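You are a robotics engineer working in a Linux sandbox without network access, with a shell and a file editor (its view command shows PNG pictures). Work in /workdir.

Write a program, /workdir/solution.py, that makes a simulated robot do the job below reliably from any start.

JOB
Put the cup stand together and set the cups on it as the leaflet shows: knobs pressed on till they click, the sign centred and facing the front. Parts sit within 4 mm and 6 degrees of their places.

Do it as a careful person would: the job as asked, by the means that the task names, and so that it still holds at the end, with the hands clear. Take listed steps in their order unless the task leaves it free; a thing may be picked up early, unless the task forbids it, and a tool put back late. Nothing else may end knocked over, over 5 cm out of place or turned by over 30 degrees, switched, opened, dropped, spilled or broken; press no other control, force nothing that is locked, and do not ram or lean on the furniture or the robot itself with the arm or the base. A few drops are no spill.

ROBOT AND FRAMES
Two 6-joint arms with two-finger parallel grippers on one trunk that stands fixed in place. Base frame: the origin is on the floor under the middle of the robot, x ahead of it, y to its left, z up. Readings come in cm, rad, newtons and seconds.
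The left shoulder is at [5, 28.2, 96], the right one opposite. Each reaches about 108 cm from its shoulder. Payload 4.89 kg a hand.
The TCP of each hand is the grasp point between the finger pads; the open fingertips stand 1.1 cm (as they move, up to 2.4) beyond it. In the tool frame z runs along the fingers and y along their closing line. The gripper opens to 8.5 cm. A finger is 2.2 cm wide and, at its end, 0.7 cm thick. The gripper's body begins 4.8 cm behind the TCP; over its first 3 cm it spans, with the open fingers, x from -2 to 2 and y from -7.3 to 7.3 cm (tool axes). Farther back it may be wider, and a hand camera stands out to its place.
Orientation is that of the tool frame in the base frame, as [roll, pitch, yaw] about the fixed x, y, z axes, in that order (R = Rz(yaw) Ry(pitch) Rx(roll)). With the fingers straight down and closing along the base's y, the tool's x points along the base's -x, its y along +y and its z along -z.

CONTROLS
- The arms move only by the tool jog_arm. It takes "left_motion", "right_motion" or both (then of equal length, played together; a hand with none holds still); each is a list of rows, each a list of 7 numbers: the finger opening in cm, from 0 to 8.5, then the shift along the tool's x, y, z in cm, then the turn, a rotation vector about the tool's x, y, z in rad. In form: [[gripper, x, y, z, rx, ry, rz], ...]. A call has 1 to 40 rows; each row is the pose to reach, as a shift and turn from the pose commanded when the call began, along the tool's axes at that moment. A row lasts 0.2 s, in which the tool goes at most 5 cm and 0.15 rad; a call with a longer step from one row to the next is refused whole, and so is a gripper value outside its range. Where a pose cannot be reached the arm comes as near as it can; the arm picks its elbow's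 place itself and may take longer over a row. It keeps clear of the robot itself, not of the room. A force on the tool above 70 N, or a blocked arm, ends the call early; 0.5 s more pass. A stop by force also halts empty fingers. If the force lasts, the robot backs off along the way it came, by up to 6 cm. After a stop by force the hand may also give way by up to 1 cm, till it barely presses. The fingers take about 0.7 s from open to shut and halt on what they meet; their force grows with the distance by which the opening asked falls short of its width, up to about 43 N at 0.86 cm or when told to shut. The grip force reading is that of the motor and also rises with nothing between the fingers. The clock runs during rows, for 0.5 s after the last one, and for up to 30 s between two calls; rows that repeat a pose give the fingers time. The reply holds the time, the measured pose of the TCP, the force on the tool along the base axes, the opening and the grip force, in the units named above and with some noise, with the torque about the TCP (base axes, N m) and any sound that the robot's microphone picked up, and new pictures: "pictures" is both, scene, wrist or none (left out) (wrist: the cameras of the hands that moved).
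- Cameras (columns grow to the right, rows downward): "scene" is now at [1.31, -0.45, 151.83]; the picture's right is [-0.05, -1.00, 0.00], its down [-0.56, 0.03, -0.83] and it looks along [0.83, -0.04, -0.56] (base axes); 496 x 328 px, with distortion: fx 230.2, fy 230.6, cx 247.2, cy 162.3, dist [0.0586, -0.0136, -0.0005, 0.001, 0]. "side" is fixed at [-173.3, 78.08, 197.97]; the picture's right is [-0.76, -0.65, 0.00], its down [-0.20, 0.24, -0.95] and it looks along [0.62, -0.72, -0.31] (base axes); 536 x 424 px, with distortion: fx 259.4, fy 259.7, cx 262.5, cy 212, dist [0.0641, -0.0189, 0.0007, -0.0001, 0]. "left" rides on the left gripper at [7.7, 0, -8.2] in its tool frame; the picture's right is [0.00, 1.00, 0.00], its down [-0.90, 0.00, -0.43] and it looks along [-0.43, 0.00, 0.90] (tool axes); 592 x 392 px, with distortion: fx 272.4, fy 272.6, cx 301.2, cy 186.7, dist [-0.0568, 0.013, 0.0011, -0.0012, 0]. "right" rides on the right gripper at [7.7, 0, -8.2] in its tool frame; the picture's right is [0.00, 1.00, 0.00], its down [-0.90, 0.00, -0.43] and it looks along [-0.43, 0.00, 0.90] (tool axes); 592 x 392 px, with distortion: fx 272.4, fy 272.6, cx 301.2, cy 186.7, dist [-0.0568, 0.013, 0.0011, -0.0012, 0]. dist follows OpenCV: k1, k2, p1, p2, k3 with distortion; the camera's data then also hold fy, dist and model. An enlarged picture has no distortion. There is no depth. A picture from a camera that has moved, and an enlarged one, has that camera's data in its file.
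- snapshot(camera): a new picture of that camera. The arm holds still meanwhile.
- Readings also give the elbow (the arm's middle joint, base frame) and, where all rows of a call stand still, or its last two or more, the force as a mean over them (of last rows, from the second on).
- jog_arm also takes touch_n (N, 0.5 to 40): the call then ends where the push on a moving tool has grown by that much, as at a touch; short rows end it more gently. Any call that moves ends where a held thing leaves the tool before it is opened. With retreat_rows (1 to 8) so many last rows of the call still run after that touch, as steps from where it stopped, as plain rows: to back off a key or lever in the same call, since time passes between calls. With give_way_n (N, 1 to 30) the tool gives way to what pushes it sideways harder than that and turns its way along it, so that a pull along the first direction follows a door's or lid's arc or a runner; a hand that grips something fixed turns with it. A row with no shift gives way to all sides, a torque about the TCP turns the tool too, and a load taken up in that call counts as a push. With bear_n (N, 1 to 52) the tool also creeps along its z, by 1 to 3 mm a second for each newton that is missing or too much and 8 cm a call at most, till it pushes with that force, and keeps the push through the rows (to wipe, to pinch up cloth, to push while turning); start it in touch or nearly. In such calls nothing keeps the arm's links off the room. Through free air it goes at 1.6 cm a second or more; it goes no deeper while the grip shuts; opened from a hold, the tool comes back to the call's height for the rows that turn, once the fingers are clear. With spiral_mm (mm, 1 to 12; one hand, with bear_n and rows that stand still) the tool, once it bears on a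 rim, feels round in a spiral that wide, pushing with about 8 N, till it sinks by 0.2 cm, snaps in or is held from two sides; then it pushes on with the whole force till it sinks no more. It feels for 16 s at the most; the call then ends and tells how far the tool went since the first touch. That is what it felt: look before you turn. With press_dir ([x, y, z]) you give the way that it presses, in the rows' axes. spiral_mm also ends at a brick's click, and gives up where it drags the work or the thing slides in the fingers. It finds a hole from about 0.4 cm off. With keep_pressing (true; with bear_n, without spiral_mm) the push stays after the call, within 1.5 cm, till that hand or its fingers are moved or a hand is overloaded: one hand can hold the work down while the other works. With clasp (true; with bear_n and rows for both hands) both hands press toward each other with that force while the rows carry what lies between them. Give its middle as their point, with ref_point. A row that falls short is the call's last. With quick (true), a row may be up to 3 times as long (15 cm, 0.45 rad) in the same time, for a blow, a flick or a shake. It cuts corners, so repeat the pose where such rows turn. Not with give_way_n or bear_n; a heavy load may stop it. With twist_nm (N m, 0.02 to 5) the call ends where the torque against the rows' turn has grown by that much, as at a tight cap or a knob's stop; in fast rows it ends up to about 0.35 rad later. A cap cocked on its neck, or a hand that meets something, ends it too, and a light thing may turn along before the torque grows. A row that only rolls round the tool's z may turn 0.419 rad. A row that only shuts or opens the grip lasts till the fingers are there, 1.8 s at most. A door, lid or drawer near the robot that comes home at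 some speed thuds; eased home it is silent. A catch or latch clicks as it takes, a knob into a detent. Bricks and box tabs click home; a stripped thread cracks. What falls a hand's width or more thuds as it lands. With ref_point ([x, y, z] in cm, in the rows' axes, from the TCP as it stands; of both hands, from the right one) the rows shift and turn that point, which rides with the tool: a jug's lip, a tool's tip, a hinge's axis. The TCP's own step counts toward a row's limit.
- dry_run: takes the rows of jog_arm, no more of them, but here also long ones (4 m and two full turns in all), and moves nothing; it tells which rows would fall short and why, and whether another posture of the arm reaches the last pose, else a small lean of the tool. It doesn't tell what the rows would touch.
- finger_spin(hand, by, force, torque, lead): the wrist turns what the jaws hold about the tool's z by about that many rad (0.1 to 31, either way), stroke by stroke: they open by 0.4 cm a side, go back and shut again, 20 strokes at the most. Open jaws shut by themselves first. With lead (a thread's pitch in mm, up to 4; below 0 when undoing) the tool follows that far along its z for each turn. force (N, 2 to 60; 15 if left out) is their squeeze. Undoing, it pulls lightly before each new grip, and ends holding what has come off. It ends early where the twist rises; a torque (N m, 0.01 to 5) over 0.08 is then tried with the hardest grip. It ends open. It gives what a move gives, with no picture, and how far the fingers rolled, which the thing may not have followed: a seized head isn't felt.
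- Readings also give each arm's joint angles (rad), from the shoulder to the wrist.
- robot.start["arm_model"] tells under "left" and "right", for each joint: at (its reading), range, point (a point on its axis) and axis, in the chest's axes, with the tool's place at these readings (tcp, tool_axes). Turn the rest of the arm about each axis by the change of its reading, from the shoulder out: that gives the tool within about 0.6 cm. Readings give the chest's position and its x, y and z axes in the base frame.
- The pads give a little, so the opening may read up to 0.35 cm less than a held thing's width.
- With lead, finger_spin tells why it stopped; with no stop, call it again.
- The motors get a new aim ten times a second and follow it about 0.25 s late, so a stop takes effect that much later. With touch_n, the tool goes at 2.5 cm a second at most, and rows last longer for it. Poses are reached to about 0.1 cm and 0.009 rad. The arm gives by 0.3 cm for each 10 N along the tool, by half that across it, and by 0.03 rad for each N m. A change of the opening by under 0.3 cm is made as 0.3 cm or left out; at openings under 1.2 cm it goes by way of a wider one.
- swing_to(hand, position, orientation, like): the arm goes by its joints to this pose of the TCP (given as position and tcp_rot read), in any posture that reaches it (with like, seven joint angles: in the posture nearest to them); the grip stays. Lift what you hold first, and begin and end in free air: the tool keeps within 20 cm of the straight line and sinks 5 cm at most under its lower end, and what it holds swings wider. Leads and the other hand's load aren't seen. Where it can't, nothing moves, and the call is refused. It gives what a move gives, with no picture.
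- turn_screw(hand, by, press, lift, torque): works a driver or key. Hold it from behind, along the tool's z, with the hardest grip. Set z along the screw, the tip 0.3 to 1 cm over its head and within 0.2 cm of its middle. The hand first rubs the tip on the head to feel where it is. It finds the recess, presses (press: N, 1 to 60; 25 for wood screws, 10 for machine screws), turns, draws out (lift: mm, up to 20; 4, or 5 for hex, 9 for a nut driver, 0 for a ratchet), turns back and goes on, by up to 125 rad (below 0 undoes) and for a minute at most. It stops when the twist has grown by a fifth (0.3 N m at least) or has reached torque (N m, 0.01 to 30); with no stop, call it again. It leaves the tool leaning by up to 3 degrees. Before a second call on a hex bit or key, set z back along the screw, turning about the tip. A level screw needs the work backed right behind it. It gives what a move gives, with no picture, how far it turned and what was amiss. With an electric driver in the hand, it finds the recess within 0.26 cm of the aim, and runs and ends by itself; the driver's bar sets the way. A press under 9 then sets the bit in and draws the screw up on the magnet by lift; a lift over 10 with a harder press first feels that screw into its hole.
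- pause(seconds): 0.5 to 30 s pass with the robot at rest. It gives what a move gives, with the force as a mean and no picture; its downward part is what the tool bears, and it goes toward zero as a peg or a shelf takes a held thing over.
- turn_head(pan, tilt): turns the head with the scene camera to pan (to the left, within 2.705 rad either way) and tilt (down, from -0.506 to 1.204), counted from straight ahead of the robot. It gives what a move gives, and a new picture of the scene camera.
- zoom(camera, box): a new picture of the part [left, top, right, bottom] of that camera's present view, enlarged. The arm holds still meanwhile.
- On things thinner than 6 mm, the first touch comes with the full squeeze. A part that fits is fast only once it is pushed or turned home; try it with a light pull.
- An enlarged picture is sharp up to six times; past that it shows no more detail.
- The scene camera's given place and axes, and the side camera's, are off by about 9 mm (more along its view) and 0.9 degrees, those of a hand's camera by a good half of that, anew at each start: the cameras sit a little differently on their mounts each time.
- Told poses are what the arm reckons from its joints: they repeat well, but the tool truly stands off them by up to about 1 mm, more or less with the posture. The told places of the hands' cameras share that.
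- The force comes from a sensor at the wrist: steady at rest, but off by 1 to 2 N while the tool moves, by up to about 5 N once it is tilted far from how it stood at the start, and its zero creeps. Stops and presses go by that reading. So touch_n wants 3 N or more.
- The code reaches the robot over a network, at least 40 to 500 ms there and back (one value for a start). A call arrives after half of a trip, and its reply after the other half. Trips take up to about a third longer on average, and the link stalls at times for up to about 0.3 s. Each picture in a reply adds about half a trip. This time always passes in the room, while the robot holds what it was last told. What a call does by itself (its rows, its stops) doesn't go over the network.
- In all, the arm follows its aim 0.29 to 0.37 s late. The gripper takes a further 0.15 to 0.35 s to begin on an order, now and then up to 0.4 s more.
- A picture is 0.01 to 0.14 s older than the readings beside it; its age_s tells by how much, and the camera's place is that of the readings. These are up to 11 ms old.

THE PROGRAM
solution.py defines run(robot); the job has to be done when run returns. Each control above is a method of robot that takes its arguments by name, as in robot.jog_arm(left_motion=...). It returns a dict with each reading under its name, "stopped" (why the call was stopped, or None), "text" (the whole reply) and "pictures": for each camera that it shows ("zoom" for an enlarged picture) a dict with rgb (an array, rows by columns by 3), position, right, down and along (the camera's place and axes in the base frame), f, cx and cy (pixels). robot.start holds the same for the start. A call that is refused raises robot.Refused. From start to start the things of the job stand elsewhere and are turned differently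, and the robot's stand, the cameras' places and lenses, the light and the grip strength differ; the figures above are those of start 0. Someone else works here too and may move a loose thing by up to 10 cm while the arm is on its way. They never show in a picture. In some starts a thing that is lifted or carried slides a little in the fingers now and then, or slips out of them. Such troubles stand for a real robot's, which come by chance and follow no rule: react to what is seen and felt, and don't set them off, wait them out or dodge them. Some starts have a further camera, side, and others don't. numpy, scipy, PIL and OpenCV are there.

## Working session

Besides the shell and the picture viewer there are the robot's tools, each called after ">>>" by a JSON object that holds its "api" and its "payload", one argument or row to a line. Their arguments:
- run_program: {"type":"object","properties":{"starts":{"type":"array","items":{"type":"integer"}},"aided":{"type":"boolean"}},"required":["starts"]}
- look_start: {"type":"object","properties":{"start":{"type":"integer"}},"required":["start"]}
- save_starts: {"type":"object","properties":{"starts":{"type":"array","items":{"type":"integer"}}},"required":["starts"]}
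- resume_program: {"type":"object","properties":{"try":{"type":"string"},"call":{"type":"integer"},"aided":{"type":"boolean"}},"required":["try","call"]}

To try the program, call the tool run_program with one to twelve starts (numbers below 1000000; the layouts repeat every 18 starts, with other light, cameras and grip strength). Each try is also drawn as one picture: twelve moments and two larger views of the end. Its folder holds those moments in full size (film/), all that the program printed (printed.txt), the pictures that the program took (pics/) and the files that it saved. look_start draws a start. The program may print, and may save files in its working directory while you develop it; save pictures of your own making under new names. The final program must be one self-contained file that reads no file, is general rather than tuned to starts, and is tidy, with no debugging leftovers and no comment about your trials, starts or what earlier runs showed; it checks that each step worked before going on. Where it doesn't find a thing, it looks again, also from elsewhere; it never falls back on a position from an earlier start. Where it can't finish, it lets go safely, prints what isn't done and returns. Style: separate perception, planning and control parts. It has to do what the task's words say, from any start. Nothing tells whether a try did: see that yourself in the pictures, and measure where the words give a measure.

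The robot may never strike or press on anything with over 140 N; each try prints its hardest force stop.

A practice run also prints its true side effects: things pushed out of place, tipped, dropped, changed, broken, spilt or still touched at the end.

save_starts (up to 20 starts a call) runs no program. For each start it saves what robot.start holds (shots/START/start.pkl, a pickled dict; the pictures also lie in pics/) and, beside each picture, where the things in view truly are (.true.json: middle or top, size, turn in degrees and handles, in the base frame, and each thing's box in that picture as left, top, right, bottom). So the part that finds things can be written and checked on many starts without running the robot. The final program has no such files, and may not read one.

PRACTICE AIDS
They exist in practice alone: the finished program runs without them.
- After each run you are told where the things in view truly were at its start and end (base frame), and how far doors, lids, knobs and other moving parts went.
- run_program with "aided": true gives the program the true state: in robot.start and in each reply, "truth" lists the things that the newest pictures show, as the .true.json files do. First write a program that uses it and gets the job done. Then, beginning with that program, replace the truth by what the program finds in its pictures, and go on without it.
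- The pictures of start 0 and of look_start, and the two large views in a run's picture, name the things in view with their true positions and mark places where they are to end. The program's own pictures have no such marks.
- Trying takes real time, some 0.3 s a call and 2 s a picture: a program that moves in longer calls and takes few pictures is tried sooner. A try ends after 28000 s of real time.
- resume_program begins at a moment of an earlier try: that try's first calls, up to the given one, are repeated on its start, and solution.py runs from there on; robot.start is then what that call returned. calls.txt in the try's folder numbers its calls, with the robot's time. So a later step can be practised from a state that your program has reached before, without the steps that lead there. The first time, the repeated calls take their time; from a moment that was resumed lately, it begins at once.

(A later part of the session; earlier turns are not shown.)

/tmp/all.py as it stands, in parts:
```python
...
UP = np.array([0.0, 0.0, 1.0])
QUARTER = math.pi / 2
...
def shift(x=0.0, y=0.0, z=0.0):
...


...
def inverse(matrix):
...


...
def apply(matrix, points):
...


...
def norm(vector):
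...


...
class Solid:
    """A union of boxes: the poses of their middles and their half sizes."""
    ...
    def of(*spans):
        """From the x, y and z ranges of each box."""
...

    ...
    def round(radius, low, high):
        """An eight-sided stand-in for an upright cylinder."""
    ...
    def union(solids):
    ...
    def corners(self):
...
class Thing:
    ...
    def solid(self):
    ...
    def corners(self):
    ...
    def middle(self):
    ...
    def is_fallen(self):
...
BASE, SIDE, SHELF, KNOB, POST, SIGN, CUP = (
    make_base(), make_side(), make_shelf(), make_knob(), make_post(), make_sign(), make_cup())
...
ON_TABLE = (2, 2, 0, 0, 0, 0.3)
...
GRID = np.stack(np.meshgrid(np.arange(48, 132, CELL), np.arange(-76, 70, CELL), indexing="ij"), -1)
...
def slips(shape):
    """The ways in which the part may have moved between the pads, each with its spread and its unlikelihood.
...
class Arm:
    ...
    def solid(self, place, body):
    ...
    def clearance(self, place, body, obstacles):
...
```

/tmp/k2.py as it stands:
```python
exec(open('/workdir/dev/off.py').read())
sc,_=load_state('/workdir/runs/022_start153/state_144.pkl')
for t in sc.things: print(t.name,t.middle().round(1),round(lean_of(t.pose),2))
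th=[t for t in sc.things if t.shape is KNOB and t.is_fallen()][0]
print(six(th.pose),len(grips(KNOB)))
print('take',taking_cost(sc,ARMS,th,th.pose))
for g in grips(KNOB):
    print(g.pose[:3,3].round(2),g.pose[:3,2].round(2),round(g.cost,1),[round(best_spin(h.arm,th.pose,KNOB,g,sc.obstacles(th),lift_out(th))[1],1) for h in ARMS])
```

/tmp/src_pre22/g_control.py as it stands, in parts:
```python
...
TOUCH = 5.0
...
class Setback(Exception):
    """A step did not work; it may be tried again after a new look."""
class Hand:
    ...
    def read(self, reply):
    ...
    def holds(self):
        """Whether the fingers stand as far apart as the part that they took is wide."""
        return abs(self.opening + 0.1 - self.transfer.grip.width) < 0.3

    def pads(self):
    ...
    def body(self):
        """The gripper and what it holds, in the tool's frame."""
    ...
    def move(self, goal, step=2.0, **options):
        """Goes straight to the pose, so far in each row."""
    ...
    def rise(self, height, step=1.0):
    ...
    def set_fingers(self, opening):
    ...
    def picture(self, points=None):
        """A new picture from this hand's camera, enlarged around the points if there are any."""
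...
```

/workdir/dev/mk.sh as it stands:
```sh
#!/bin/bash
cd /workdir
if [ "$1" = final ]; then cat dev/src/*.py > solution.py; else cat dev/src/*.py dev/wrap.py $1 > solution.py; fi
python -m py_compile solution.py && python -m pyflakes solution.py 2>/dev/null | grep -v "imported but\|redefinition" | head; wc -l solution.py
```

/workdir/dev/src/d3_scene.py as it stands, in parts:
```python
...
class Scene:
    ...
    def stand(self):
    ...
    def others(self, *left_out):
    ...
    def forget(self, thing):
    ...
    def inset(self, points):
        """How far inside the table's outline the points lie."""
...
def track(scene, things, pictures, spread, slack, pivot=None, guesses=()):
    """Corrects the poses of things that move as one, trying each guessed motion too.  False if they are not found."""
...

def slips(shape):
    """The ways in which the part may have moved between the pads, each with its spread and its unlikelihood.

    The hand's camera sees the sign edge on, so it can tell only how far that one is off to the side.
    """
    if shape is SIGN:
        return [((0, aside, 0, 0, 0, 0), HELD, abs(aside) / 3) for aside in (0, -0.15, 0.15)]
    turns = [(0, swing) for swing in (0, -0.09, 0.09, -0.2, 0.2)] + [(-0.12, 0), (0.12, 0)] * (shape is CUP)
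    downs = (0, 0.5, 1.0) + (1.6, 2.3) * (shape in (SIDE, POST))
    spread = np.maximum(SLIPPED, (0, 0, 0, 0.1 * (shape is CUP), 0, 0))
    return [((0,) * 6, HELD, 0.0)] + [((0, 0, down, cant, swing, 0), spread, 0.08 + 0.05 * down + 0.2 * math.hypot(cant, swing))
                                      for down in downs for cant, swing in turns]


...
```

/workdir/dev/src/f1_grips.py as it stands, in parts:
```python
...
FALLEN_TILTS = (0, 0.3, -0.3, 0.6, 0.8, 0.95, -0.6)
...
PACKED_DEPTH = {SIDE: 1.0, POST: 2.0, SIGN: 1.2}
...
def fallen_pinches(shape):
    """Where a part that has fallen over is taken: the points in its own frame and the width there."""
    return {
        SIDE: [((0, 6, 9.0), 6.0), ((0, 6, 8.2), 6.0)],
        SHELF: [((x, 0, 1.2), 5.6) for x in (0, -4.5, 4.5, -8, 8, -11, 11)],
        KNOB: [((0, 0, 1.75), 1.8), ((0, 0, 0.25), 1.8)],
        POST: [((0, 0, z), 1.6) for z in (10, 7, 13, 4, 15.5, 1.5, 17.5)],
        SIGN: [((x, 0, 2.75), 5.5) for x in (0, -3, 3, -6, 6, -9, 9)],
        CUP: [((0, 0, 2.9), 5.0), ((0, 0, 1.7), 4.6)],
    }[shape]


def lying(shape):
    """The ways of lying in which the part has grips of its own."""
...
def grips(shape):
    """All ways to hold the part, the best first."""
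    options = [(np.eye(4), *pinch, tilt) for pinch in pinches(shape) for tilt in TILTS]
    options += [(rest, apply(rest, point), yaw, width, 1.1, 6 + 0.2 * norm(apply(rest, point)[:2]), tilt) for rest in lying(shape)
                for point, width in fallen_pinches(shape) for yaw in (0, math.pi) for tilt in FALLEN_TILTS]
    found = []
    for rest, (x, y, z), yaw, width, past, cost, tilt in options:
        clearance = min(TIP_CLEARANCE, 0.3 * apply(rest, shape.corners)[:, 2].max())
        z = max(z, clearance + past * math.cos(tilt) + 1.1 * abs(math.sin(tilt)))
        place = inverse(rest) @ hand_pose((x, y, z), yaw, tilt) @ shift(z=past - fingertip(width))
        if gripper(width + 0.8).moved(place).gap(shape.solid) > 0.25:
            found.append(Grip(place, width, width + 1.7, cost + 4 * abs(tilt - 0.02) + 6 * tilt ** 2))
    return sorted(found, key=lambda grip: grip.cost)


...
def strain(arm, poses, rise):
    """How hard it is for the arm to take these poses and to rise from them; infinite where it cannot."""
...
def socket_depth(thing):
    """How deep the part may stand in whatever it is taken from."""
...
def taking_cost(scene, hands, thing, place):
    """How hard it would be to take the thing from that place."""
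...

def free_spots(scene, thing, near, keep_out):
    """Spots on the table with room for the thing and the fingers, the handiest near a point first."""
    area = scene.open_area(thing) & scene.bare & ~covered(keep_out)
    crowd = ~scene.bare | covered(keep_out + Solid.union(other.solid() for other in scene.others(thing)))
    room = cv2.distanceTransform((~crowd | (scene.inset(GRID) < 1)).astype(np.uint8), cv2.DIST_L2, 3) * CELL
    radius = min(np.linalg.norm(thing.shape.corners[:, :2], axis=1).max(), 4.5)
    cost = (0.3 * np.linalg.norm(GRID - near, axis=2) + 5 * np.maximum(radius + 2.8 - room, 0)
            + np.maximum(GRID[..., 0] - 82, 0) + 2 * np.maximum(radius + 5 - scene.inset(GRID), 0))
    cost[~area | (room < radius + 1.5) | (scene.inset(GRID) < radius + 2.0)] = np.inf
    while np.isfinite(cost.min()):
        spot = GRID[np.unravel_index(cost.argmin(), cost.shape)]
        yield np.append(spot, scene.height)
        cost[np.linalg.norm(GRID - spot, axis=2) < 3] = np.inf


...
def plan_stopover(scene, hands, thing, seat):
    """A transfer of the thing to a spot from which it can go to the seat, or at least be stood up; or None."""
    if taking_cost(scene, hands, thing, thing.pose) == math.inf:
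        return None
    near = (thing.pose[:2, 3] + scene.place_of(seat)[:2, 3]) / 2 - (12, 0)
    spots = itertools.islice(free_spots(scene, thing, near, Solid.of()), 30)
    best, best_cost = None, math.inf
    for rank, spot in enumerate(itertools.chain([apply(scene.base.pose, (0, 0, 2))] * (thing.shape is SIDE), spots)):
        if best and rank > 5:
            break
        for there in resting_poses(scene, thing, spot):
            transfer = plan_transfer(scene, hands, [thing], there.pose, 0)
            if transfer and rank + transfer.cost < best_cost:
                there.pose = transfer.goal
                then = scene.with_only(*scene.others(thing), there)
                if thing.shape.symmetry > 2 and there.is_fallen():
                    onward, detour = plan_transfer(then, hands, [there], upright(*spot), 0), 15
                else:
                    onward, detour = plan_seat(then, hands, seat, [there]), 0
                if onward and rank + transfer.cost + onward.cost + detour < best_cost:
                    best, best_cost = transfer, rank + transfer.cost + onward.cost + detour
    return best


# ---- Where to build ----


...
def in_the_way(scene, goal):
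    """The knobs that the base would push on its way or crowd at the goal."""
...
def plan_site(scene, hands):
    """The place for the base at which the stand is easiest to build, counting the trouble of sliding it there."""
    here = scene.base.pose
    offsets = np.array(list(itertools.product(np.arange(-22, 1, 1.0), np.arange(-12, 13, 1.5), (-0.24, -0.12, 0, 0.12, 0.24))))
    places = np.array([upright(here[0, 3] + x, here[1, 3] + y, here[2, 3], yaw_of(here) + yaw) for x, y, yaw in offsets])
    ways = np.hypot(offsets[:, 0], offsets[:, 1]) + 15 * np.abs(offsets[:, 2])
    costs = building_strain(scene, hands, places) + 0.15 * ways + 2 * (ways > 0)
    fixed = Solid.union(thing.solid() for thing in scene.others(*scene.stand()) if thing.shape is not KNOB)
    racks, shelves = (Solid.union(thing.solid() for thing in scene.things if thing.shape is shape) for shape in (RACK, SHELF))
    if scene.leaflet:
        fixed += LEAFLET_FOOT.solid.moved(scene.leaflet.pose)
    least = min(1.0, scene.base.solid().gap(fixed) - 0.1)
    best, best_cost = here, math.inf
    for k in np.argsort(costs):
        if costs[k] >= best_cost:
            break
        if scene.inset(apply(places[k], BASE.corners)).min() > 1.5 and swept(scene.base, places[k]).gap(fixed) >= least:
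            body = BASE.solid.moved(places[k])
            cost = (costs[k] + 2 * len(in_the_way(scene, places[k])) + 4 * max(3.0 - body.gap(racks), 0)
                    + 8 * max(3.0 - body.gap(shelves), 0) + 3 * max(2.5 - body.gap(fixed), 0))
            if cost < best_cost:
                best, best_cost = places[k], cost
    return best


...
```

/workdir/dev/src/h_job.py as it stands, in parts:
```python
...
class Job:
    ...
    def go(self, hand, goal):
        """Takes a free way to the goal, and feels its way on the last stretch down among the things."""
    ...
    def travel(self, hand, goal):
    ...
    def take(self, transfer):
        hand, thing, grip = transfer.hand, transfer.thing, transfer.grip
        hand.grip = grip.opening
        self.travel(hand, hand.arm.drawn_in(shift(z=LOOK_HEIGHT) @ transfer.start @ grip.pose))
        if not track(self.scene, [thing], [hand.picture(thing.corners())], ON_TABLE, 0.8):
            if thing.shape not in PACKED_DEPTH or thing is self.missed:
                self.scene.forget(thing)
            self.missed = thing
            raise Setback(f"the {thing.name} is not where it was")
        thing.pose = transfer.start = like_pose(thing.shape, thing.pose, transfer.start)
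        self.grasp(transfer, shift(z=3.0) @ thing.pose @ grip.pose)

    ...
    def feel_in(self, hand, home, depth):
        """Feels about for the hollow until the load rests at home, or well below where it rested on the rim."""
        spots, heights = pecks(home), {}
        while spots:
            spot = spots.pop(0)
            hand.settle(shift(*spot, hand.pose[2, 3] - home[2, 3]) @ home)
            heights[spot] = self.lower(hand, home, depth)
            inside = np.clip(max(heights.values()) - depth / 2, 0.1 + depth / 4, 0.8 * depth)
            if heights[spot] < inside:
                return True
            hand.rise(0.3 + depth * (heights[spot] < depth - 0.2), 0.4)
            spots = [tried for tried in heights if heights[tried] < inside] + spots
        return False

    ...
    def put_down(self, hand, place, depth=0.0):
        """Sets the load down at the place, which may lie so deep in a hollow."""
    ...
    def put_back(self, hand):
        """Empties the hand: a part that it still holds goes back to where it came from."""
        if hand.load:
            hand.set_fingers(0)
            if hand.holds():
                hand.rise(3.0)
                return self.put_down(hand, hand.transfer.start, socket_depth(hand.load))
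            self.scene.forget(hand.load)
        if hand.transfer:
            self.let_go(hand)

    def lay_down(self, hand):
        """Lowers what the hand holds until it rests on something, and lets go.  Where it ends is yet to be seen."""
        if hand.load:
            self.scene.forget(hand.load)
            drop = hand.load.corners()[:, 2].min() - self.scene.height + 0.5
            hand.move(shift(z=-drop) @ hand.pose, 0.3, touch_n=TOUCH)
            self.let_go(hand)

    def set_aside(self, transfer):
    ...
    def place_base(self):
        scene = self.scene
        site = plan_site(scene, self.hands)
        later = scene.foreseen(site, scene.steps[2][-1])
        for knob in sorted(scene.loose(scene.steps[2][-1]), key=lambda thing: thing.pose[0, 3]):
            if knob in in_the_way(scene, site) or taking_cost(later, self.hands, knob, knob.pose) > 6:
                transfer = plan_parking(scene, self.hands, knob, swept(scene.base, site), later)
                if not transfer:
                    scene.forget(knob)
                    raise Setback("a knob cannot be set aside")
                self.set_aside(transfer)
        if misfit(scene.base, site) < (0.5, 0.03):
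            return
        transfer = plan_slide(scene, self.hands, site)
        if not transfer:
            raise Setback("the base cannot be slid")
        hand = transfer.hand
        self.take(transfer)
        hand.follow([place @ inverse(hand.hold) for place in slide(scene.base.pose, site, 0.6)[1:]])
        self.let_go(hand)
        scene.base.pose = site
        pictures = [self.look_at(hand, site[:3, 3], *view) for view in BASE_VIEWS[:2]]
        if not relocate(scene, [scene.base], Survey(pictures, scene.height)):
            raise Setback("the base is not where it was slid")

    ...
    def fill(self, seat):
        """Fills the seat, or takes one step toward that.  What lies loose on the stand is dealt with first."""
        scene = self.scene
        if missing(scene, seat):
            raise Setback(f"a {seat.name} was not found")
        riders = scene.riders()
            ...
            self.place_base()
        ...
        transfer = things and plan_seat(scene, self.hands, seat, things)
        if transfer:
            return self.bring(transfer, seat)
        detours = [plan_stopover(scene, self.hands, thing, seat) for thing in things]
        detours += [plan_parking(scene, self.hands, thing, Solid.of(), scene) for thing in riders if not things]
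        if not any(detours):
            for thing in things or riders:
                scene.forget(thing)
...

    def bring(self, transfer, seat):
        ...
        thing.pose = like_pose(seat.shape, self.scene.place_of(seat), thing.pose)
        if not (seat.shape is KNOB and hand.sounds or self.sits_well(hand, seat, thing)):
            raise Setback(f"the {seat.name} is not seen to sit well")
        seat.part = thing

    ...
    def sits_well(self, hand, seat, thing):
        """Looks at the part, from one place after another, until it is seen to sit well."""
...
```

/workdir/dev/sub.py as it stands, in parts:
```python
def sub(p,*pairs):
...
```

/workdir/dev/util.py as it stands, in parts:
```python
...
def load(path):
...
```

```bash
cd /workdir/dev; ./show.sh 021_start140 140 250 | grep -v "gone?\|_knob\|_cup\|_shelf" | cut -c1-150 | head -70; ./show.sh 022_start155 196 232 | cut -c1-170
```

```text
 #142 t388 l n7 g3.5 {'touch_n': 5.0} -> [79.32 -0.16 75.66] op 3.43 F [-1.1, -0.1, -1.0] T [0.02, -0.17, -0.01]
PUT_DOWN [68.4 28.8 73.03]
 #146 t399 l n3 g0.0 {'touch_n': 12.5} -> [68.42 28.75 76.95] op 1.8 F [0.1, -0.2, -0.5] T [0.02, -0.01, -0.02]
 f039_heldknob #147 sup 1.00/1.00 n 8 d [-0.03 0.02 0.01 -0. -0.01 0. ] OK
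 #151 t407 l n15 g0.0 {'touch_n': 5.0} -> [68.35 28.85 75.63] op 1.8 F [-0.6, -1.3, 0.3] T [0.17, -0.08, -0.01] stopped in row 15 (left hand): TOUCH
TAKE base left cost 0.9 grip [-12.16 -8. 3.85] tilt 0.00
 f041_base #156 sup 0.96/0.95 n 120 d [0.04 0.11 0. 0. 0. 0.06] OK
 #158 t418 l n7 g3.5 {'touch_n': 5.0} -> [85.83 13.64 76.86] op 3.52 F [-0.5, -0.8, -0.8] T [0.1, -0.08, -0.01]
 f042_base #166 sup 0.98/0.95 n 484 d [-0.71 1.41 0. 0. 0. 3.83] OK
BRING side right cost 3.2 grip [-0. 3.74 9.04] tilt 0.45 side [-10. -1.5 1.2]
TAKE side right cost 3.2 grip [-0. 3.74 9.04] tilt 0.45
 #169 t450 r n3 g3.3 {'touch_n': 12.5} -> [ 97.52 -17.38 88.04] op 3.49 F [-2.3, -0.6, -0.1] T [0.06, -0.29, 0.04]
 f043_side #170 sup 0.88/0.89 n 91 d [ 0.01 -0.05 0. 0. 0. -0.25] OK
 #172 t454 r n7 g3.3 {'touch_n': 5.0} -> [ 97.44 -17.45 83.55] op 3.49 F [-2.4, -0.4, 0.1] T [0.04, -0.3, 0.04]
 #176 t467 r n4 g0.0 {'touch_n': 12.5} -> [82.12 12.77 85.33] op 1.6 F [-2.2, -0.8, -1.3] T [0.08, -0.28, 0.05]
LINE_UP side [-10. -1.5 1.2]
 f044_heldside #177 sup 0.91/0.84 n 66 d [-0.03 0. 0.01 -0.02 0.08 0.05] OK
 f045_base #177 sup 1.00/1.00 n 85 d [ 0.01 -0.11 0. 0. 0. -0.03] OK
INSERT side [-10. -1.5 1.2]
 peck #180-188 at [-0.03 -0.01 2.06] h 0.17 end [-0.03 -0.05 0.16] F [-1.6 -0.1 0.2] Ty -0.27 T
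 #189 t486 r n5 g0.0 {'bear_n': 12} -> [81.89 12.8 83.43] op 1.6 F [-3.8, -1.9, 10.4] T [-0.03, -0.2, 0.02]
 SEATED side right True 10 [-0.01 -0.04 0.17] toolx [ 0. -0.9 -0.44]
SITS_WELL side [-10. -1.5 1.2]
 f046_base #193 sup 0.98/0.97 n 132 d [ 0.03 0.16 0. 0. 0. -0.11] OK
 f047_side #193 sup 0.97/0.91 n 146 d [-0.04 -0.37 0.3 -1.56 0.07 0.01] OK
 f048_base #195 sup 0.98/0.97 n 206 d [ 0.01 -0.02 0. 0. 0. 0.05] OK
 f049_side #195 sup 0.91/0.81 n 273 d [-0.05 -0.51 0.35 -2.69 0.05 -0.04] OK
 f050_base #197 sup 0.99/0.98 n 298 d [-0.01 0. 0. 0. 0. -0.02] OK
 f051_side #197 sup 0.92/0.88 n 401 d [-0.04 -0.5 0.35 -2.62 0.03 -0.03] OK
 f052_side #197 sup 0.92/0.88 n 401 d [-0. -0. 0. -0. 0. -0.] OK
 f053_side #197 sup 0.92/0.88 n 401 d [ 0. -0. -0. -0. -0. -0.] OK
 identify side [ 77.87 12.73 74.58 -2.05 2.06 -89.13] -> [ 77.87 12.73 74.58 -2.05 2.07 -89.13] True
SETBACK the side is not seen to sit well
LAY_DOWN
LAY_DOWN
LOOK_AGAIN
 f054_base #207 sup 0.97/0.94 n 754 d [-0.04 -0.02 0. 0. 0. 0.02] OK
 f055_rack #207 sup 0.83/0.67 n 1110 d [-0.01 -0.01 0. 0. 0. 0.02] OK
 f056_signholder #207 sup 0.67/0.46 n 473 d [-0.01 0.03 0. 0. 0. -0.05] OK
 f057_side #207 sup 0.83/0.80 n 386 d [-0.03 -0.07 -0. -0. -0. 0.08] OK
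SEARCH
 face 0.3978428244590759
 f073_sign #209 sup 1.00/1.00 n 110 d [-0.03 0.02 0. 0. 0. 0.07] OK
 things 23 missing [] empty 20
FILL side [-10. -1.5 1.2]
BRING side left cost 0.3 grip [0. 4. 9.1] tilt 0.00 side [-10. -1.5 1.2]
TAKE side left cost 0.3 grip [0. 4. 9.1] tilt 0.00
 #212 t542 l n4 g3.3 {'touch_n': 12.5} -> [82.24 12.85 87.96] op 3.25 F [-0.5, -0.5, -0.4] T [0.07, -0.07, -0.02]
 f074_side #213 sup 0.92/0.89 n 130 d [ 0.03 0.11 0. -0. -0. 0.01] OK
 #215 t546 l n7 g3.3 {'touch_n': 5.0} -> [82.31 12.77 83.47] op 3.25 F [-0.6, -1.0, -0.2] T [0.13, -0.09, -0.03]
 #218 t551 l n2 g0.0 {'touch_n': 12.5} -> [82.34 12.78 85.46] op 1.6 F [0.4, -0.5, -1.0] T [0.08, 0.01, -0.02]
LINE_UP side [-10. -1.5 1.2]
 f075_heldside #219 sup 0.92/0.77 n 78 d [-0.01 0. -0.08 -0.03 0.17 -0.02] OK
 f076_base #219 sup 1.00/1.00 n 82 d [ 0.02 -0.01 0. 0. 0. 0.26] OK
INSERT side [-10. -1.5 1.2]
 peck #222-230 at [ 0.01 -0.01 2.1 ] h 0.02 end [0.03 0.06 0. ] F [ 0.1 -1.5 0.6] Ty 0.19 T
 SEATED side left True 9 [0.02 0.02 0.02] toolx [-0. -1. -0.]
SITS_WELL side [-10. -1.5 1.2]
 f077_base #234 sup 0.96/0.92 n 115 d [-0.03 0.04 0. 0. 0. -0.12] OK
 f078_side #234 sup 0.92/0.79 n 144 d [ 0. 0. -0.04 0.56 0.18 0.18] OK
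FILL side [10. -1.5 1.2]
BRING side right cost 1.8 grip [-0. 3.82 9.07] tilt 0.30 side [10. -1.5 1.2]
TAKE side right cost 1.8 grip [-0. 3.82 9.07] tilt 0.30
 #237 t587 r n6 g3.3 {'touch_n': 12.5} -> [ 97.26 -23.04 88.09] op 3.37 F [-1.3, -1.0, -0.4] T [0.14, -0.19, 0.05]
 f079_side #238 sup 0.96/0.96 n 101 d [-0.01 -0.03 0. 0. 0. -0.26] OK
 #240 t591 r n6 g3.3 {'touch_n': 5.0} -> [ 97.24 -23.04 83.7 ] op 3.32 F [-1.1, -0.4, -0.3] T [0.03, -0.15, 0.03]
 #244 t608 r n9 g0.0 {'touch_n': 12.5} -> [82.56 -7.14 85.38] op 1.6 F [-1.6, -0.5, -1.5] T [0.05, -0.26, 0.04]
LINE_UP side [10. -1.5 1.2]
 f080_heldside #245 sup 0.94/0.80 n 65 d [ 0.02 -0.02 0.04 -0.01 -0.15 0.04] OK
 f081_base #245 sup 0.97/0.88 n 70 d [ 0.07 -0.12 0. 0. 0. -0.06] OK
 f047_shelf #197 sup 0.83/0.74 n 382 d [ 0.16 0.02 -0.16 -1.52 -0.1 0.08] OK
 f048_shelf #197 sup 0.83/0.74 n 382 d [ 0. -0. -0. -0. 0. 0.] OK
 identify shelf [83.75 27.33 73.22 0.71 0.09 6.98] -> [83.91 27.38 73.05 -0.8 -0.1 7.07] True
 face 0.35333627462387085
 f049_sign #200 sup 0.99/0.96 n 110 d [-0.02 0.01 0. 0. 0. 0.06] OK
 things 23 missing [] empty 18
FILL shelf [ 0. -7.5 4.2]
BRING shelf left cost 1.2 grip [0. 0. 2.22] tilt 0.00 shelf [ 0. -7.5 4.2]
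TAKE shelf left cost 1.2 grip [0. 0. 2.22] tilt 0.00
 #203 t486 l n5 g7.3 {'touch_n': 12.5} -> [83.99 27.38 79.89] op 7.32 F [-0.6, -0.4, 0.8] T [0.04, -0.1, -0.02]
 f050_shelf #204 sup 0.99/0.93 n 95 d [-0.09 0.05 0. -0. 0. -0.04] OK
 #206 t490 l n6 g7.3 {'touch_n': 5.0} -> [83.81 27.45 75.28] op 7.32 F [-0.2, -0.3, 0.9] T [0.05, -0.03, -0.01]
 #210 t508 l n6 g0.0 {'touch_n': 12.5} -> [66.34 -1.32 82.99] op 5.6 F [-0.3, -0.4, 0.1] T [0.06, -0.06, -0.01]
LINE_UP shelf [ 0. -7.5 4.2]
 f051_heldshelf #211 sup 0.98/0.96 n 52 d [-0.12 0.09 0.02 -0.02 0.04 -0.03] OK
 f052_base #211 sup 0.78/0.53 n 27 d [ 0.2 0.02 -0. 0. 0. -0.09] OK
INSERT shelf [ 0. -7.5 4.2]
 #215 t516 l n40 g0.0 {'touch_n': 5.0} -> [66.33 -1.5 81.65] op 5.6 F [0.1, -0.1, 1.6] T [0.13, 0.0, -0.01] stopped in row 16 (left hand): TOUCH
 #216 t522 l n2 g0.0 {'bear_n': 10, 'spiral_mm': 3} -> [66.35 -1.65 80.58] op 5.6 F [-0.4, -0.3, 2.1] T [0.01, -0.07, -0.01] stopped in row 2 (left hand): it sank and bea
 #217 t523 l n5 g0.0 {'bear_n': 12} -> [66.35 -1.7 80.57] op 5.6 F [-3.0, 0.7, 11.9] T [0.1, -0.02, -0.03]
 SEATED shelf left False 4 [0.18 0.09 2.97] toolx [-1. 0. -0.]
LINE_UP shelf [ 0. -7.5 4.2]
 f053_heldshelf #219 sup 1.00/1.00 n 52 d [ 0.04 -0.03 -0.01 -0. 1.81 0.05] OK
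 f054_base #219 sup 0.74/0.55 n 26 d [ 0.03 0.02 -0. 0. 0. -0.01] OK
 f055_heldshelf #221 sup 0.99/0.95 n 52 d [ 0.01 0.03 -0.01 -0.01 -0.02 -0.05] OK
 f056_base #221 sup 0.73/0.48 n 32 d [ 0.03 0.02 -0. 0. 0. 0.09] OK
INSERT shelf [ 0. -7.5 4.2]
 #225 t539 l n40 g0.0 {'touch_n': 5.0} -> [66.32 -1.49 81.64] op 5.6 F [-0.2, -0.5, 1.6] T [0.07, -0.02, 0.0] stopped in row 15 (left hand): TOUCH
 #226 t548 l n2 g0.0 {'bear_n': 10, 'spiral_mm': 3} -> [66.42 -1.2 79.42] op 5.6 F [-0.6, -0.8, 2.1] T [0.2, -0.06, -0.01] stopped in row 2 (left hand): it sank and bears
 SEATED shelf left True 2 [-0.35 0.09 -0.03] toolx [-1. 0. -0.03]
SITS_WELL shelf [ 0. -7.5 4.2]
 f057_base #230 sup 0.77/0.68 n 190 d [-0.24 -0.02 0. 0. 0. 0.05] OK
 f058_shelf #230 sup 0.99/0.95 n 112 d [-0.04 0.01 0.03 1.31 -0.19 -0.07] OK
FILL shelf [ 0. -1.5 7.7]
BRING shelf left cost 0.8 grip [2. 0. 2.22] tilt 0.00 shelf [ 0. -1.5 7.7]
TAKE shelf left cost 0.8 grip [2. 0. 2.22] tilt 0.00
 #232 t566 l n5 g7.3 {'touch_n': 12.5} -> [77.34 18.11 79.75] op 7.32 F [0.0, -0.5, 1.5] T [0.07, 0.0, -0.03]
```

```bash
cd /workdir/dev; python - <<'E'
import glob,re,collections,numpy as np
D=collections.defaultdict(list); slips=[]
for f in sorted(glob.glob('/workdir/runs/0[12]*/dev.log')):
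    run=f.split('/')[3]
    if int(run[:3])<16: continue
    name=None; ref=None; worst=0; zs=[]
    for l in open(f):
        m=re.match(r'TAKE (.*?) (left|right)',l)
        if m: name=m.group(1).split()[-1]; ref=None; worst=0; out=False; phase='take'
        if re.match('[A-Z]{3}',l): phase=l.split()[0]
        m=re.match(r' [#~](\d+) t(\d+) (.) n(\d+) g([\d.]+) .*-> \[(.*?)\] op ([\d.-]+)',l)
        if m and name:
            g,op=float(m.group(5)),float(m.group(7)); P=np.array(m.group(6).split(),float)
            if g==0:
                if ref is None: ref=op; P0=P; t0=int(m.group(2)); last=(t0,P)
                if op<0.3 and ref>0.35 and not out: out=True; slips.append((run,m.group(1),name,phase,last[0]-t0,int(m.group(2))-t0,round(float(np.linalg.norm(last[1]-P0))),round(float(np.linalg.norm(P-P0)))))
                if op>=0.3: worst=max(worst,abs(op-ref))
                last=(int(m.group(2)),P)
            elif ref is not None:
                D[name].append((round(worst,2),run[:3]+run[-3:],ref)); name=None
for k,v in D.items(): print(k,len(v),'ref',np.percentile([x[2] for x in v],[0,5,50,95,100]).round(2),'dev',np.percentile([x[0] for x in v],[50,90,97]).round(2),sorted(v)[-7:])
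for s in slips:
    if not s[0].startswith(('022','019','017')): print(s)
E
```

```text
knob 542 ref [0.   1.72 1.76 1.81 1.82] dev [0.   0.04 0.05] [(0.05, '021142', 1.81), (0.05, '021145', 1.8), (0.06, '016121', 1.77), (0.1, '021115', 1.77), (0.32, '018117', 1.76), (0.36, '022153', 1.76), (0.4, '022149', 1.77)]
base 60 ref [2.62 2.62 2.64 2.67 2.69] dev [0.   0.14 0.21] [(0.14, '022151', 2.65), (0.17, '016124', 2.67), (0.19, '018116', 2.62), (0.19, '021145', 2.64), (0.21, '018125', 2.62), (0.23, '016116', 2.62), (0.25, '020125', 2.62)]
side 135 ref [1.58 1.59 1.6  1.61 1.61] dev [0. 0. 0.] [(0, '022155', 1.59), (0, '022155', 1.59), (0, '022156', 1.6), (0, '022156', 1.6), (0, '022156', 1.6), (0, '022157', 1.6), (0, '022157', 1.6)]
shelf 168 ref [5.59 5.59 5.6  5.61 5.62] dev [0.   0.   1.76] [(1.76, '021134', 5.6), (1.76, '022147', 5.59), (2.45, '021115', 5.61), (2.48, '020115', 5.61), (2.72, '021134', 5.6), (4.01, '021115', 5.61), (5.11, '021145', 5.59)]
post 96 ref [1.58 1.59 1.6  1.61 1.61] dev [0. 0. 0.] [(0, '022154', 1.61), (0, '022155', 1.59), (0, '022155', 1.59), (0, '022155', 1.59), (0, '022157', 1.6), (0, '022157', 1.6), (0, '022157', 1.6)]
sign 47 ref [0.47 0.47 0.48 0.49 0.49] dev [0. 0. 0.] [(0, '021144', 0.47), (0, '021145', 0.48), (0, '021145', 0.48), (0, '022147', 0.49), (0, '022150', 0.48), (0, '022155', 0.48), (0, '022157', 0.48)]
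cup 217 ref [4.83 4.84 4.92 4.97 4.98] dev [0.   0.03 0.06] [(0.06, '020132', 4.89), (0.06, '020132', 4.97), (0.07, '016124', 4.96), (0.07, '021115', 4.9), (0.08, '020136', 4.96), (0.09, '016121', 4.92), (0.13, '016115', 4.96)]
('016_start113', '130', 'side', 'LIFT', 2, 6, 3, 34)
('016_start120', '76', 'side', 'LIFT', 2, 5, 3, 31)
('018_start117', '133', 'side', 'LIFT', 14, 18, 36, 33)
('020_start115', '231', 'shelf', 'SETBACK', 4, 5, 16, 16)
('020_start117', '256', 'shelf', 'SETBACK', 2, 3, 3, 3)
('021_start115', '265', 'shelf', 'SETBACK', 2, 3, 3, 3)
('021_start115', '296', 'shelf', 'SETBACK', 4, 6, 13, 13)
('021_start130', '243', 'shelf', 'LIFT', 2, 6, 3, 18)
('021_start134', '238', 'shelf', 'SETBACK', 2, 3, 3, 3)
('021_start134', '310', 'shelf', 'SETBACK', 4, 5, 13, 13)
('021_start143', '355', 'post', 'LIFT', 3, 7, 4, 22)
('021_start145', '257', 'shelf', 'SETBACK', 5, 6, 17, 17)
```

```bash
cd /workdir/dev; cp -r src /tmp/src_pre23; cat sub.py drop.py; cat > /tmp/p.py <<'E'
exec(open('/workdir/dev/sub.py').read())
sub('src/g_control.py',
('''        """Whether the fingers stand as far apart as the part that they took is wide."""
        return abs(self.opening + 0.1 - self.transfer.grip.width) < 0.3
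''','''        """Whether the fingers stand as far apart as the part is wide.  They close further on a knob that creeps up."""
        give = 0.11 if self.transfer.thing.shape is KNOB else 0.4
        return -give < self.opening - self.transfer.grip.width < 0.2
'''))
sub('src/h_job.py',
('''            inside = np.clip(max(heights.values()) - depth / 2, 0.1 + depth / 4, 0.8 * depth)
            if heights[spot] < inside:
                return True
            hand.rise(0.3 + depth * (heights[spot] < depth - 0.2), 0.4)
            spots = [tried for tried in heights if heights[tried] < inside] + spots
''','''            rim = max(heights.values())
            inside = [tried for tried, height in heights.items()
                      if height < np.clip(rim - depth / 2, 0.1 + depth / 4, 0.8 * depth) or abs(rim - depth - height) < 0.12]
            if spot in inside:
                return True
            hand.rise(0.3 + depth * (abs(heights[spot] - depth) > 0.2), 0.4)
            spots = inside + spots
'''),
('''        if not track(self.scene, [thing], [hand.picture(thing.corners())], ON_TABLE, 0.8):
            if thing.shape not in PACKED_DEPTH or thing is self.missed:
                self.scene.forget(thing)
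            self.missed = thing
            raise Setback(f"the {thing.name} is not where it was")
''','''        if not find_again(self.scene, thing, hand.picture(thing.corners())):
            if thing.shape not in PACKED_DEPTH or thing is self.missed:
                self.scene.forget(thing)
            self.missed = thing
            raise Setback(f"the {thing.name} is not where it was")
'''),
('''        if not track(self.scene, [thing], [hand.picture(thing.corners())], ON_TABLE, 0.8):
            self.scene.forget(thing)
            raise Setback(f"the {thing.name} is not where it was put")
''','''        if not find_again(self.scene, thing, hand.picture(thing.corners())):
            self.scene.forget(thing)
            raise Setback(f"the {thing.name} is not where it was put")
'''),
('''        """Empties the hand: a part that it still holds goes back to where it came from."""
''','''        """Opens a hand that has lost its part; a part that it still holds well goes back to where it came from."""
'''),
('''                return self.put_down(hand, hand.transfer.start, socket_depth(hand.load))
            self.scene.forget(hand.load)
''','''                self.put_down(hand, hand.transfer.start, socket_depth(hand.load))
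            if not hand.load or hand.opening > 0.3:
                return
            self.scene.forget(hand.load)
'''),
('''        """Lowers what the hand holds until it rests on something, and lets go.  Where it ends is yet to be seen."""
        if hand.load:
            self.scene.forget(hand.load)
            drop = hand.load.corners()[:, 2].min() - self.scene.height + 0.5
            hand.move(shift(z=-drop) @ hand.pose, 0.3, touch_n=TOUCH)
''','''        """Lowers what the hand holds, on a free spot if it can, and eases the fingers open.  How it lies is yet to be seen."""
        if hand.load:
            with contextlib.suppress(Setback):
                self.travel(hand, plan_laying(self.scene, hand))
            self.scene.forget(hand.load)
            drop = hand.load.corners()[:, 2].min() - self.scene.height + 1.0
            hand.move(shift(z=-drop) @ hand.pose, 0.3, touch_n=TOUCH)
            hand.set_fingers(hand.transfer.grip.width + 0.25)
'''),
('''                if not transfer:
                    scene.forget(knob)
                    raise Setback("a knob cannot be set aside")
                self.set_aside(transfer)
''','''                if transfer:
                    self.set_aside(transfer)
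                elif knob in in_the_way(scene, site):
                    scene.forget(knob)
                    raise Setback("a knob cannot be set aside")
'''),
('''        if not (seat.shape is KNOB and hand.sounds or self.sits_well(hand, seat, thing)):
            raise Setback(f"the {seat.name} is not seen to sit well")
''','''        if seat.shape is KNOB and not hand.sounds:
            self.scene.forget(thing)
            raise Setback("a knob did not click")
        if seat.shape is not KNOB and not self.sits_well(hand, seat, thing):
            raise Setback(f"the {seat.name} is not seen to sit well")
'''))
sub('src/d3_scene.py',
('''def slips(shape):''','''def find_again(scene, thing, picture):
    """Corrects a thing's pose from just above it.  Seen so, edge on, the sign's ends are too faint to go by."""
    before = thing.pose
    found = track(scene, [thing], [picture], ON_TABLE, 0.8)
    if thing.shape is SIGN and not thing.is_fallen():
        thing.pose = thing.pose @ shift((inverse(thing.pose) @ before)[0, 3])
    return found


def slips(shape):'''))
sub('src/f1_grips.py',
('''    """Where a part that has fallen over is taken: the points in its own frame and the width there."""
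    return {
        SIDE: [((0, 6, 9.0), 6.0), ((0, 6, 8.2), 6.0)],
        SHELF: [((x, 0, 1.2), 5.6) for x in (0, -4.5, 4.5, -8, 8, -11, 11)],
        KNOB: [((0, 0, 1.75), 1.8), ((0, 0, 0.25), 1.8)],
        POST: [((0, 0, z), 1.6) for z in (10, 7, 13, 4, 15.5, 1.5, 17.5)],
        SIGN: [((x, 0, 2.75), 5.5) for x in (0, -3, 3, -6, 6, -9, 9)],
        CUP: [((0, 0, 2.9), 5.0), ((0, 0, 1.7), 4.6)],
    }[shape]
''','''    """Where a part that has fallen over is taken: the point in its own frame, the width there and the tool's yaw."""
    return {
        SIDE: [((0, 6, 9.0), 6.0, 0), ((0, 6, 8.2), 6.0, 0)],
        SHELF: [((x, 0, 1.2), 5.6, 0) for x in (0, -4.5, 4.5, -8, 8, -11, 11)],
        KNOB: [((0, 0, 1.75), 1.8, 0), ((0, 0, 0.25), 1.8, 0), ((0, 0, 1.0), 2.0, QUARTER)],
        POST: [((0, 0, z), 1.6, 0) for z in (10, 7, 13, 4, 15.5, 1.5, 17.5)],
        SIGN: [((x, 0, 2.75), 5.5, 0) for x in (0, -3, 3, -6, 6, -9, 9)],
        CUP: [((0, 0, 2.9), 5.0, 0), ((0, 0, 1.7), 4.6, 0)],
    }[shape]
'''),
('''    options += [(rest, apply(rest, point), yaw, width, 1.1, 6 + 0.2 * norm(apply(rest, point)[:2]), tilt) for rest in lying(shape)
                for point, width in fallen_pinches(shape) for yaw in (0, math.pi) for tilt in FALLEN_TILTS]
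''','''    for rest, (point, width, yaw), back, tilt in itertools.product(lying(shape), fallen_pinches(shape), (0, math.pi), FALLEN_TILTS):
        options.append((rest, apply(rest, point), yaw + back, width, 1.1, 6 + 0.2 * norm(apply(rest, point)[:2]), tilt))
'''),
('''def free_spots(scene, thing, near, keep_out):
    """Spots on the table with room for the thing and the fingers, the handiest near a point first."""''',
'''def free_spots(scene, thing, near, keep_out=Solid.of(), margin=2.8):
    """Spots on the table with room for the thing and, if possible, for a margin; the handiest near a point first."""'''),
('radius + 2.8 - room','radius + margin - room'),
('2 * np.maximum(radius + 5 - scene.inset(GRID), 0)','2 * np.maximum(radius + margin + 2.2 - scene.inset(GRID), 0)'),
('free_spots(scene, thing, near, Solid.of()), 30)','free_spots(scene, thing, near, margin=2.8 + 2 * thing.is_fallen()), 30)'),
('''# ---- Where to build ----
''','''def plan_laying(scene, hand):
    """A pose from which the hand can lower its load, as it is, onto a roomy spot; the present one if there is none."""
    thing, obstacles = hand.load, scene.obstacles(hand.load)
    foot = np.append(thing.middle()[:2], thing.corners()[:, 2].min())
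    for spot in itertools.islice(free_spots(scene, thing, foot[:2], margin=6.0), 30):
        place = shift(*spot + 3 * UP - foot) @ hand.pose
        if np.isfinite(strain(hand.arm, place, -3.0)) and hand.arm.clearance(place, hand.body(), obstacles) > 2:
            return place
    return hand.pose


# ---- Where to build ----
'''),
('''    fixed = Solid.union(thing.solid() for thing in scene.others(*scene.stand()) if thing.shape is not KNOB)
''','''    fixed = Solid.union(thing.solid() for thing in scene.others(*scene.stand())
                        if thing.shape is not KNOB or taking_cost(scene, hands, thing, thing.pose) == math.inf)
'''))
E
python /tmp/p.py && python /tmp/k2.py | grep "take" ; timeout 560 python t_fallen.py knob
```

```text
def sub(p,*pairs):
    p='/workdir/dev/'+p; s=open(p).read()
    for a,b in pairs:
        assert s.count(a)>=1,(p,a)
        s=s.replace(a,b)
    open(p,'w').write(s)
def between(p,a,b,new):
    p='/workdir/dev/'+p; s=open(p).read(); i=s.index(a); j=s.index(b,i) if b else len(s)
    open(p,'w').write(s[:i]+new+s[j:])

# ---- practice only: let parts go on the way, to rehearse the recovery; knobs and cups are left out ----
_MAXSET = 12
_rng = np.random.default_rng(); _DROPS = []
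_empty = Scene.empty_seats
Scene.empty_seats = lambda self: [s for s in _empty(self) if s.shape in _WANT]
_KINDS = [[SIDE, SHELF], [POST, SIGN], [POST, SIGN]]
_pick = _KINDS[_rng.integers(len(_KINDS))]
_WANT = (SIDE, SHELF, POST, SIGN) if POST in _pick else (SIDE, SHELF)
_DROPS = {SIDE: [_rng.integers(2)], SHELF: [_rng.integers(2), 2 + _rng.integers(2)], POST: [_rng.integers(2)], SIGN: [0]}
_count = collections.Counter(); _armed = [None]
_bring = Job.bring
def _br(self, transfer, seat):
    sh = transfer.thing.shape
    _armed[0] = transfer.thing if sh in _pick and _count[sh] in _DROPS[sh] else None; _count[sh] += 1
    return _bring(self, transfer, seat)
Job.bring = _br
_follow = Hand.follow
def _fo(self, poses, **o):
    poses = list(poses)
    if self.load and self.load is _armed[0] and len(poses) > 8:
        _armed[0] = None; k = int(len(poses) * _rng.uniform(.1, .95)) + 1
        _follow(self, poses[:k], **o); _log("DROP", self.load.name, _six(self.load.pose)); _SET.append(f"#{_N[0]} retry DROP {self.load.name}")
        self.set_fingers(self.opening + .6); self.jog([STILL] * 3); self.set_fingers(0); self.stopped = "dropped"
        return False
    return _follow(self, poses, **o)
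Hand.follow = _fo
take 11.225657543413613
53 grips
114 0 [73. 19. 74.] -34 stop l c7 0.0>0.0 lean1.6 55 | stop l c13 0.8>0.77 lean0.0 38 | SEAT l c3 0.0>0.0 lean0.0 25 114 s
114 0 [82. 13. 74.] -142 NONE 1 s
114 1 [72. 12. 74.] -143 stop l c20 0.97>0.6 lean1.6 62 | stop l c14 0.6>0.97 lean0.0 36 | SEAT l c3 0.0>0.0 lean0.0 25 123 s
115 0 [77. -7. 76.] 23 NONE 1 s
115 1 [ 75. -42.  74.] 36 NONE 0 s
115 0 [ 77. -14.  76.] 21 NONE 1 s
118 1 [76. 13. 74.] 28 stop l c14 0.77>0.8 lean1.6 36 | stop l c14 0.6>0.97 lean0.0 29 | SEAT l c4 0.15>0.15 lean0.0 21 99 s
118 1 [76. 15. 74.] 60 stop l c16 0.77>0.8 lean1.6 52 | stop l c14 0.6>0.97 lean0.0 29 | SEAT l c4 0.15>0.15 lean0.0 21 107 s
118 1 [75. 18. 74.] -144 stop l c14 0.97>0.6 lean1.6 29 | stop l c13 0.8>0.77 lean0.0 34 | SEAT l c4 0.15>0.15 lean0.0 21 106 s
```

```bash
cd /workdir/dev; python - <<'E'
import glob,re,collections,numpy as np
C=collections.Counter()
for f in sorted(glob.glob('/workdir/runs/0[12]*/dev.log')):
    run=f.split('/')[3]
    if int(run[:3])<16: continue
    name=None; lo=9
    for l in open(f):
        m=re.match(r'TAKE (.*?) (left|right)',l)
        if m:
            if name=='knob': C[lo]+=1
            name=m.group(1); lo=9
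        m=re.match(r' [#~](\d+) t(\d+) (.) n(\d+) g0.0 .*-> \[(.*?)\] op ([\d.-]+)',l)
        if m: lo=min(lo,float(m.group(6)))
print(sorted(C.items()))
E
./mk.sh
```

```text
[(0.0, 1), (1.37, 1), (1.44, 1), (1.67, 1), (1.71, 19), (1.72, 44), (1.73, 40), (1.75, 35), (1.76, 167), (1.77, 76), (1.78, 12), (1.79, 35), (1.8, 67), (1.81, 36), (1.82, 5), (9, 8)]
2521 solution.py
```

```bash
cd /workdir/dev; sed -i 's/give = 0.11 if/give = 0.125 if/' src/g_control.py; ./mk.sh
```

```text
2521 solution.py
```

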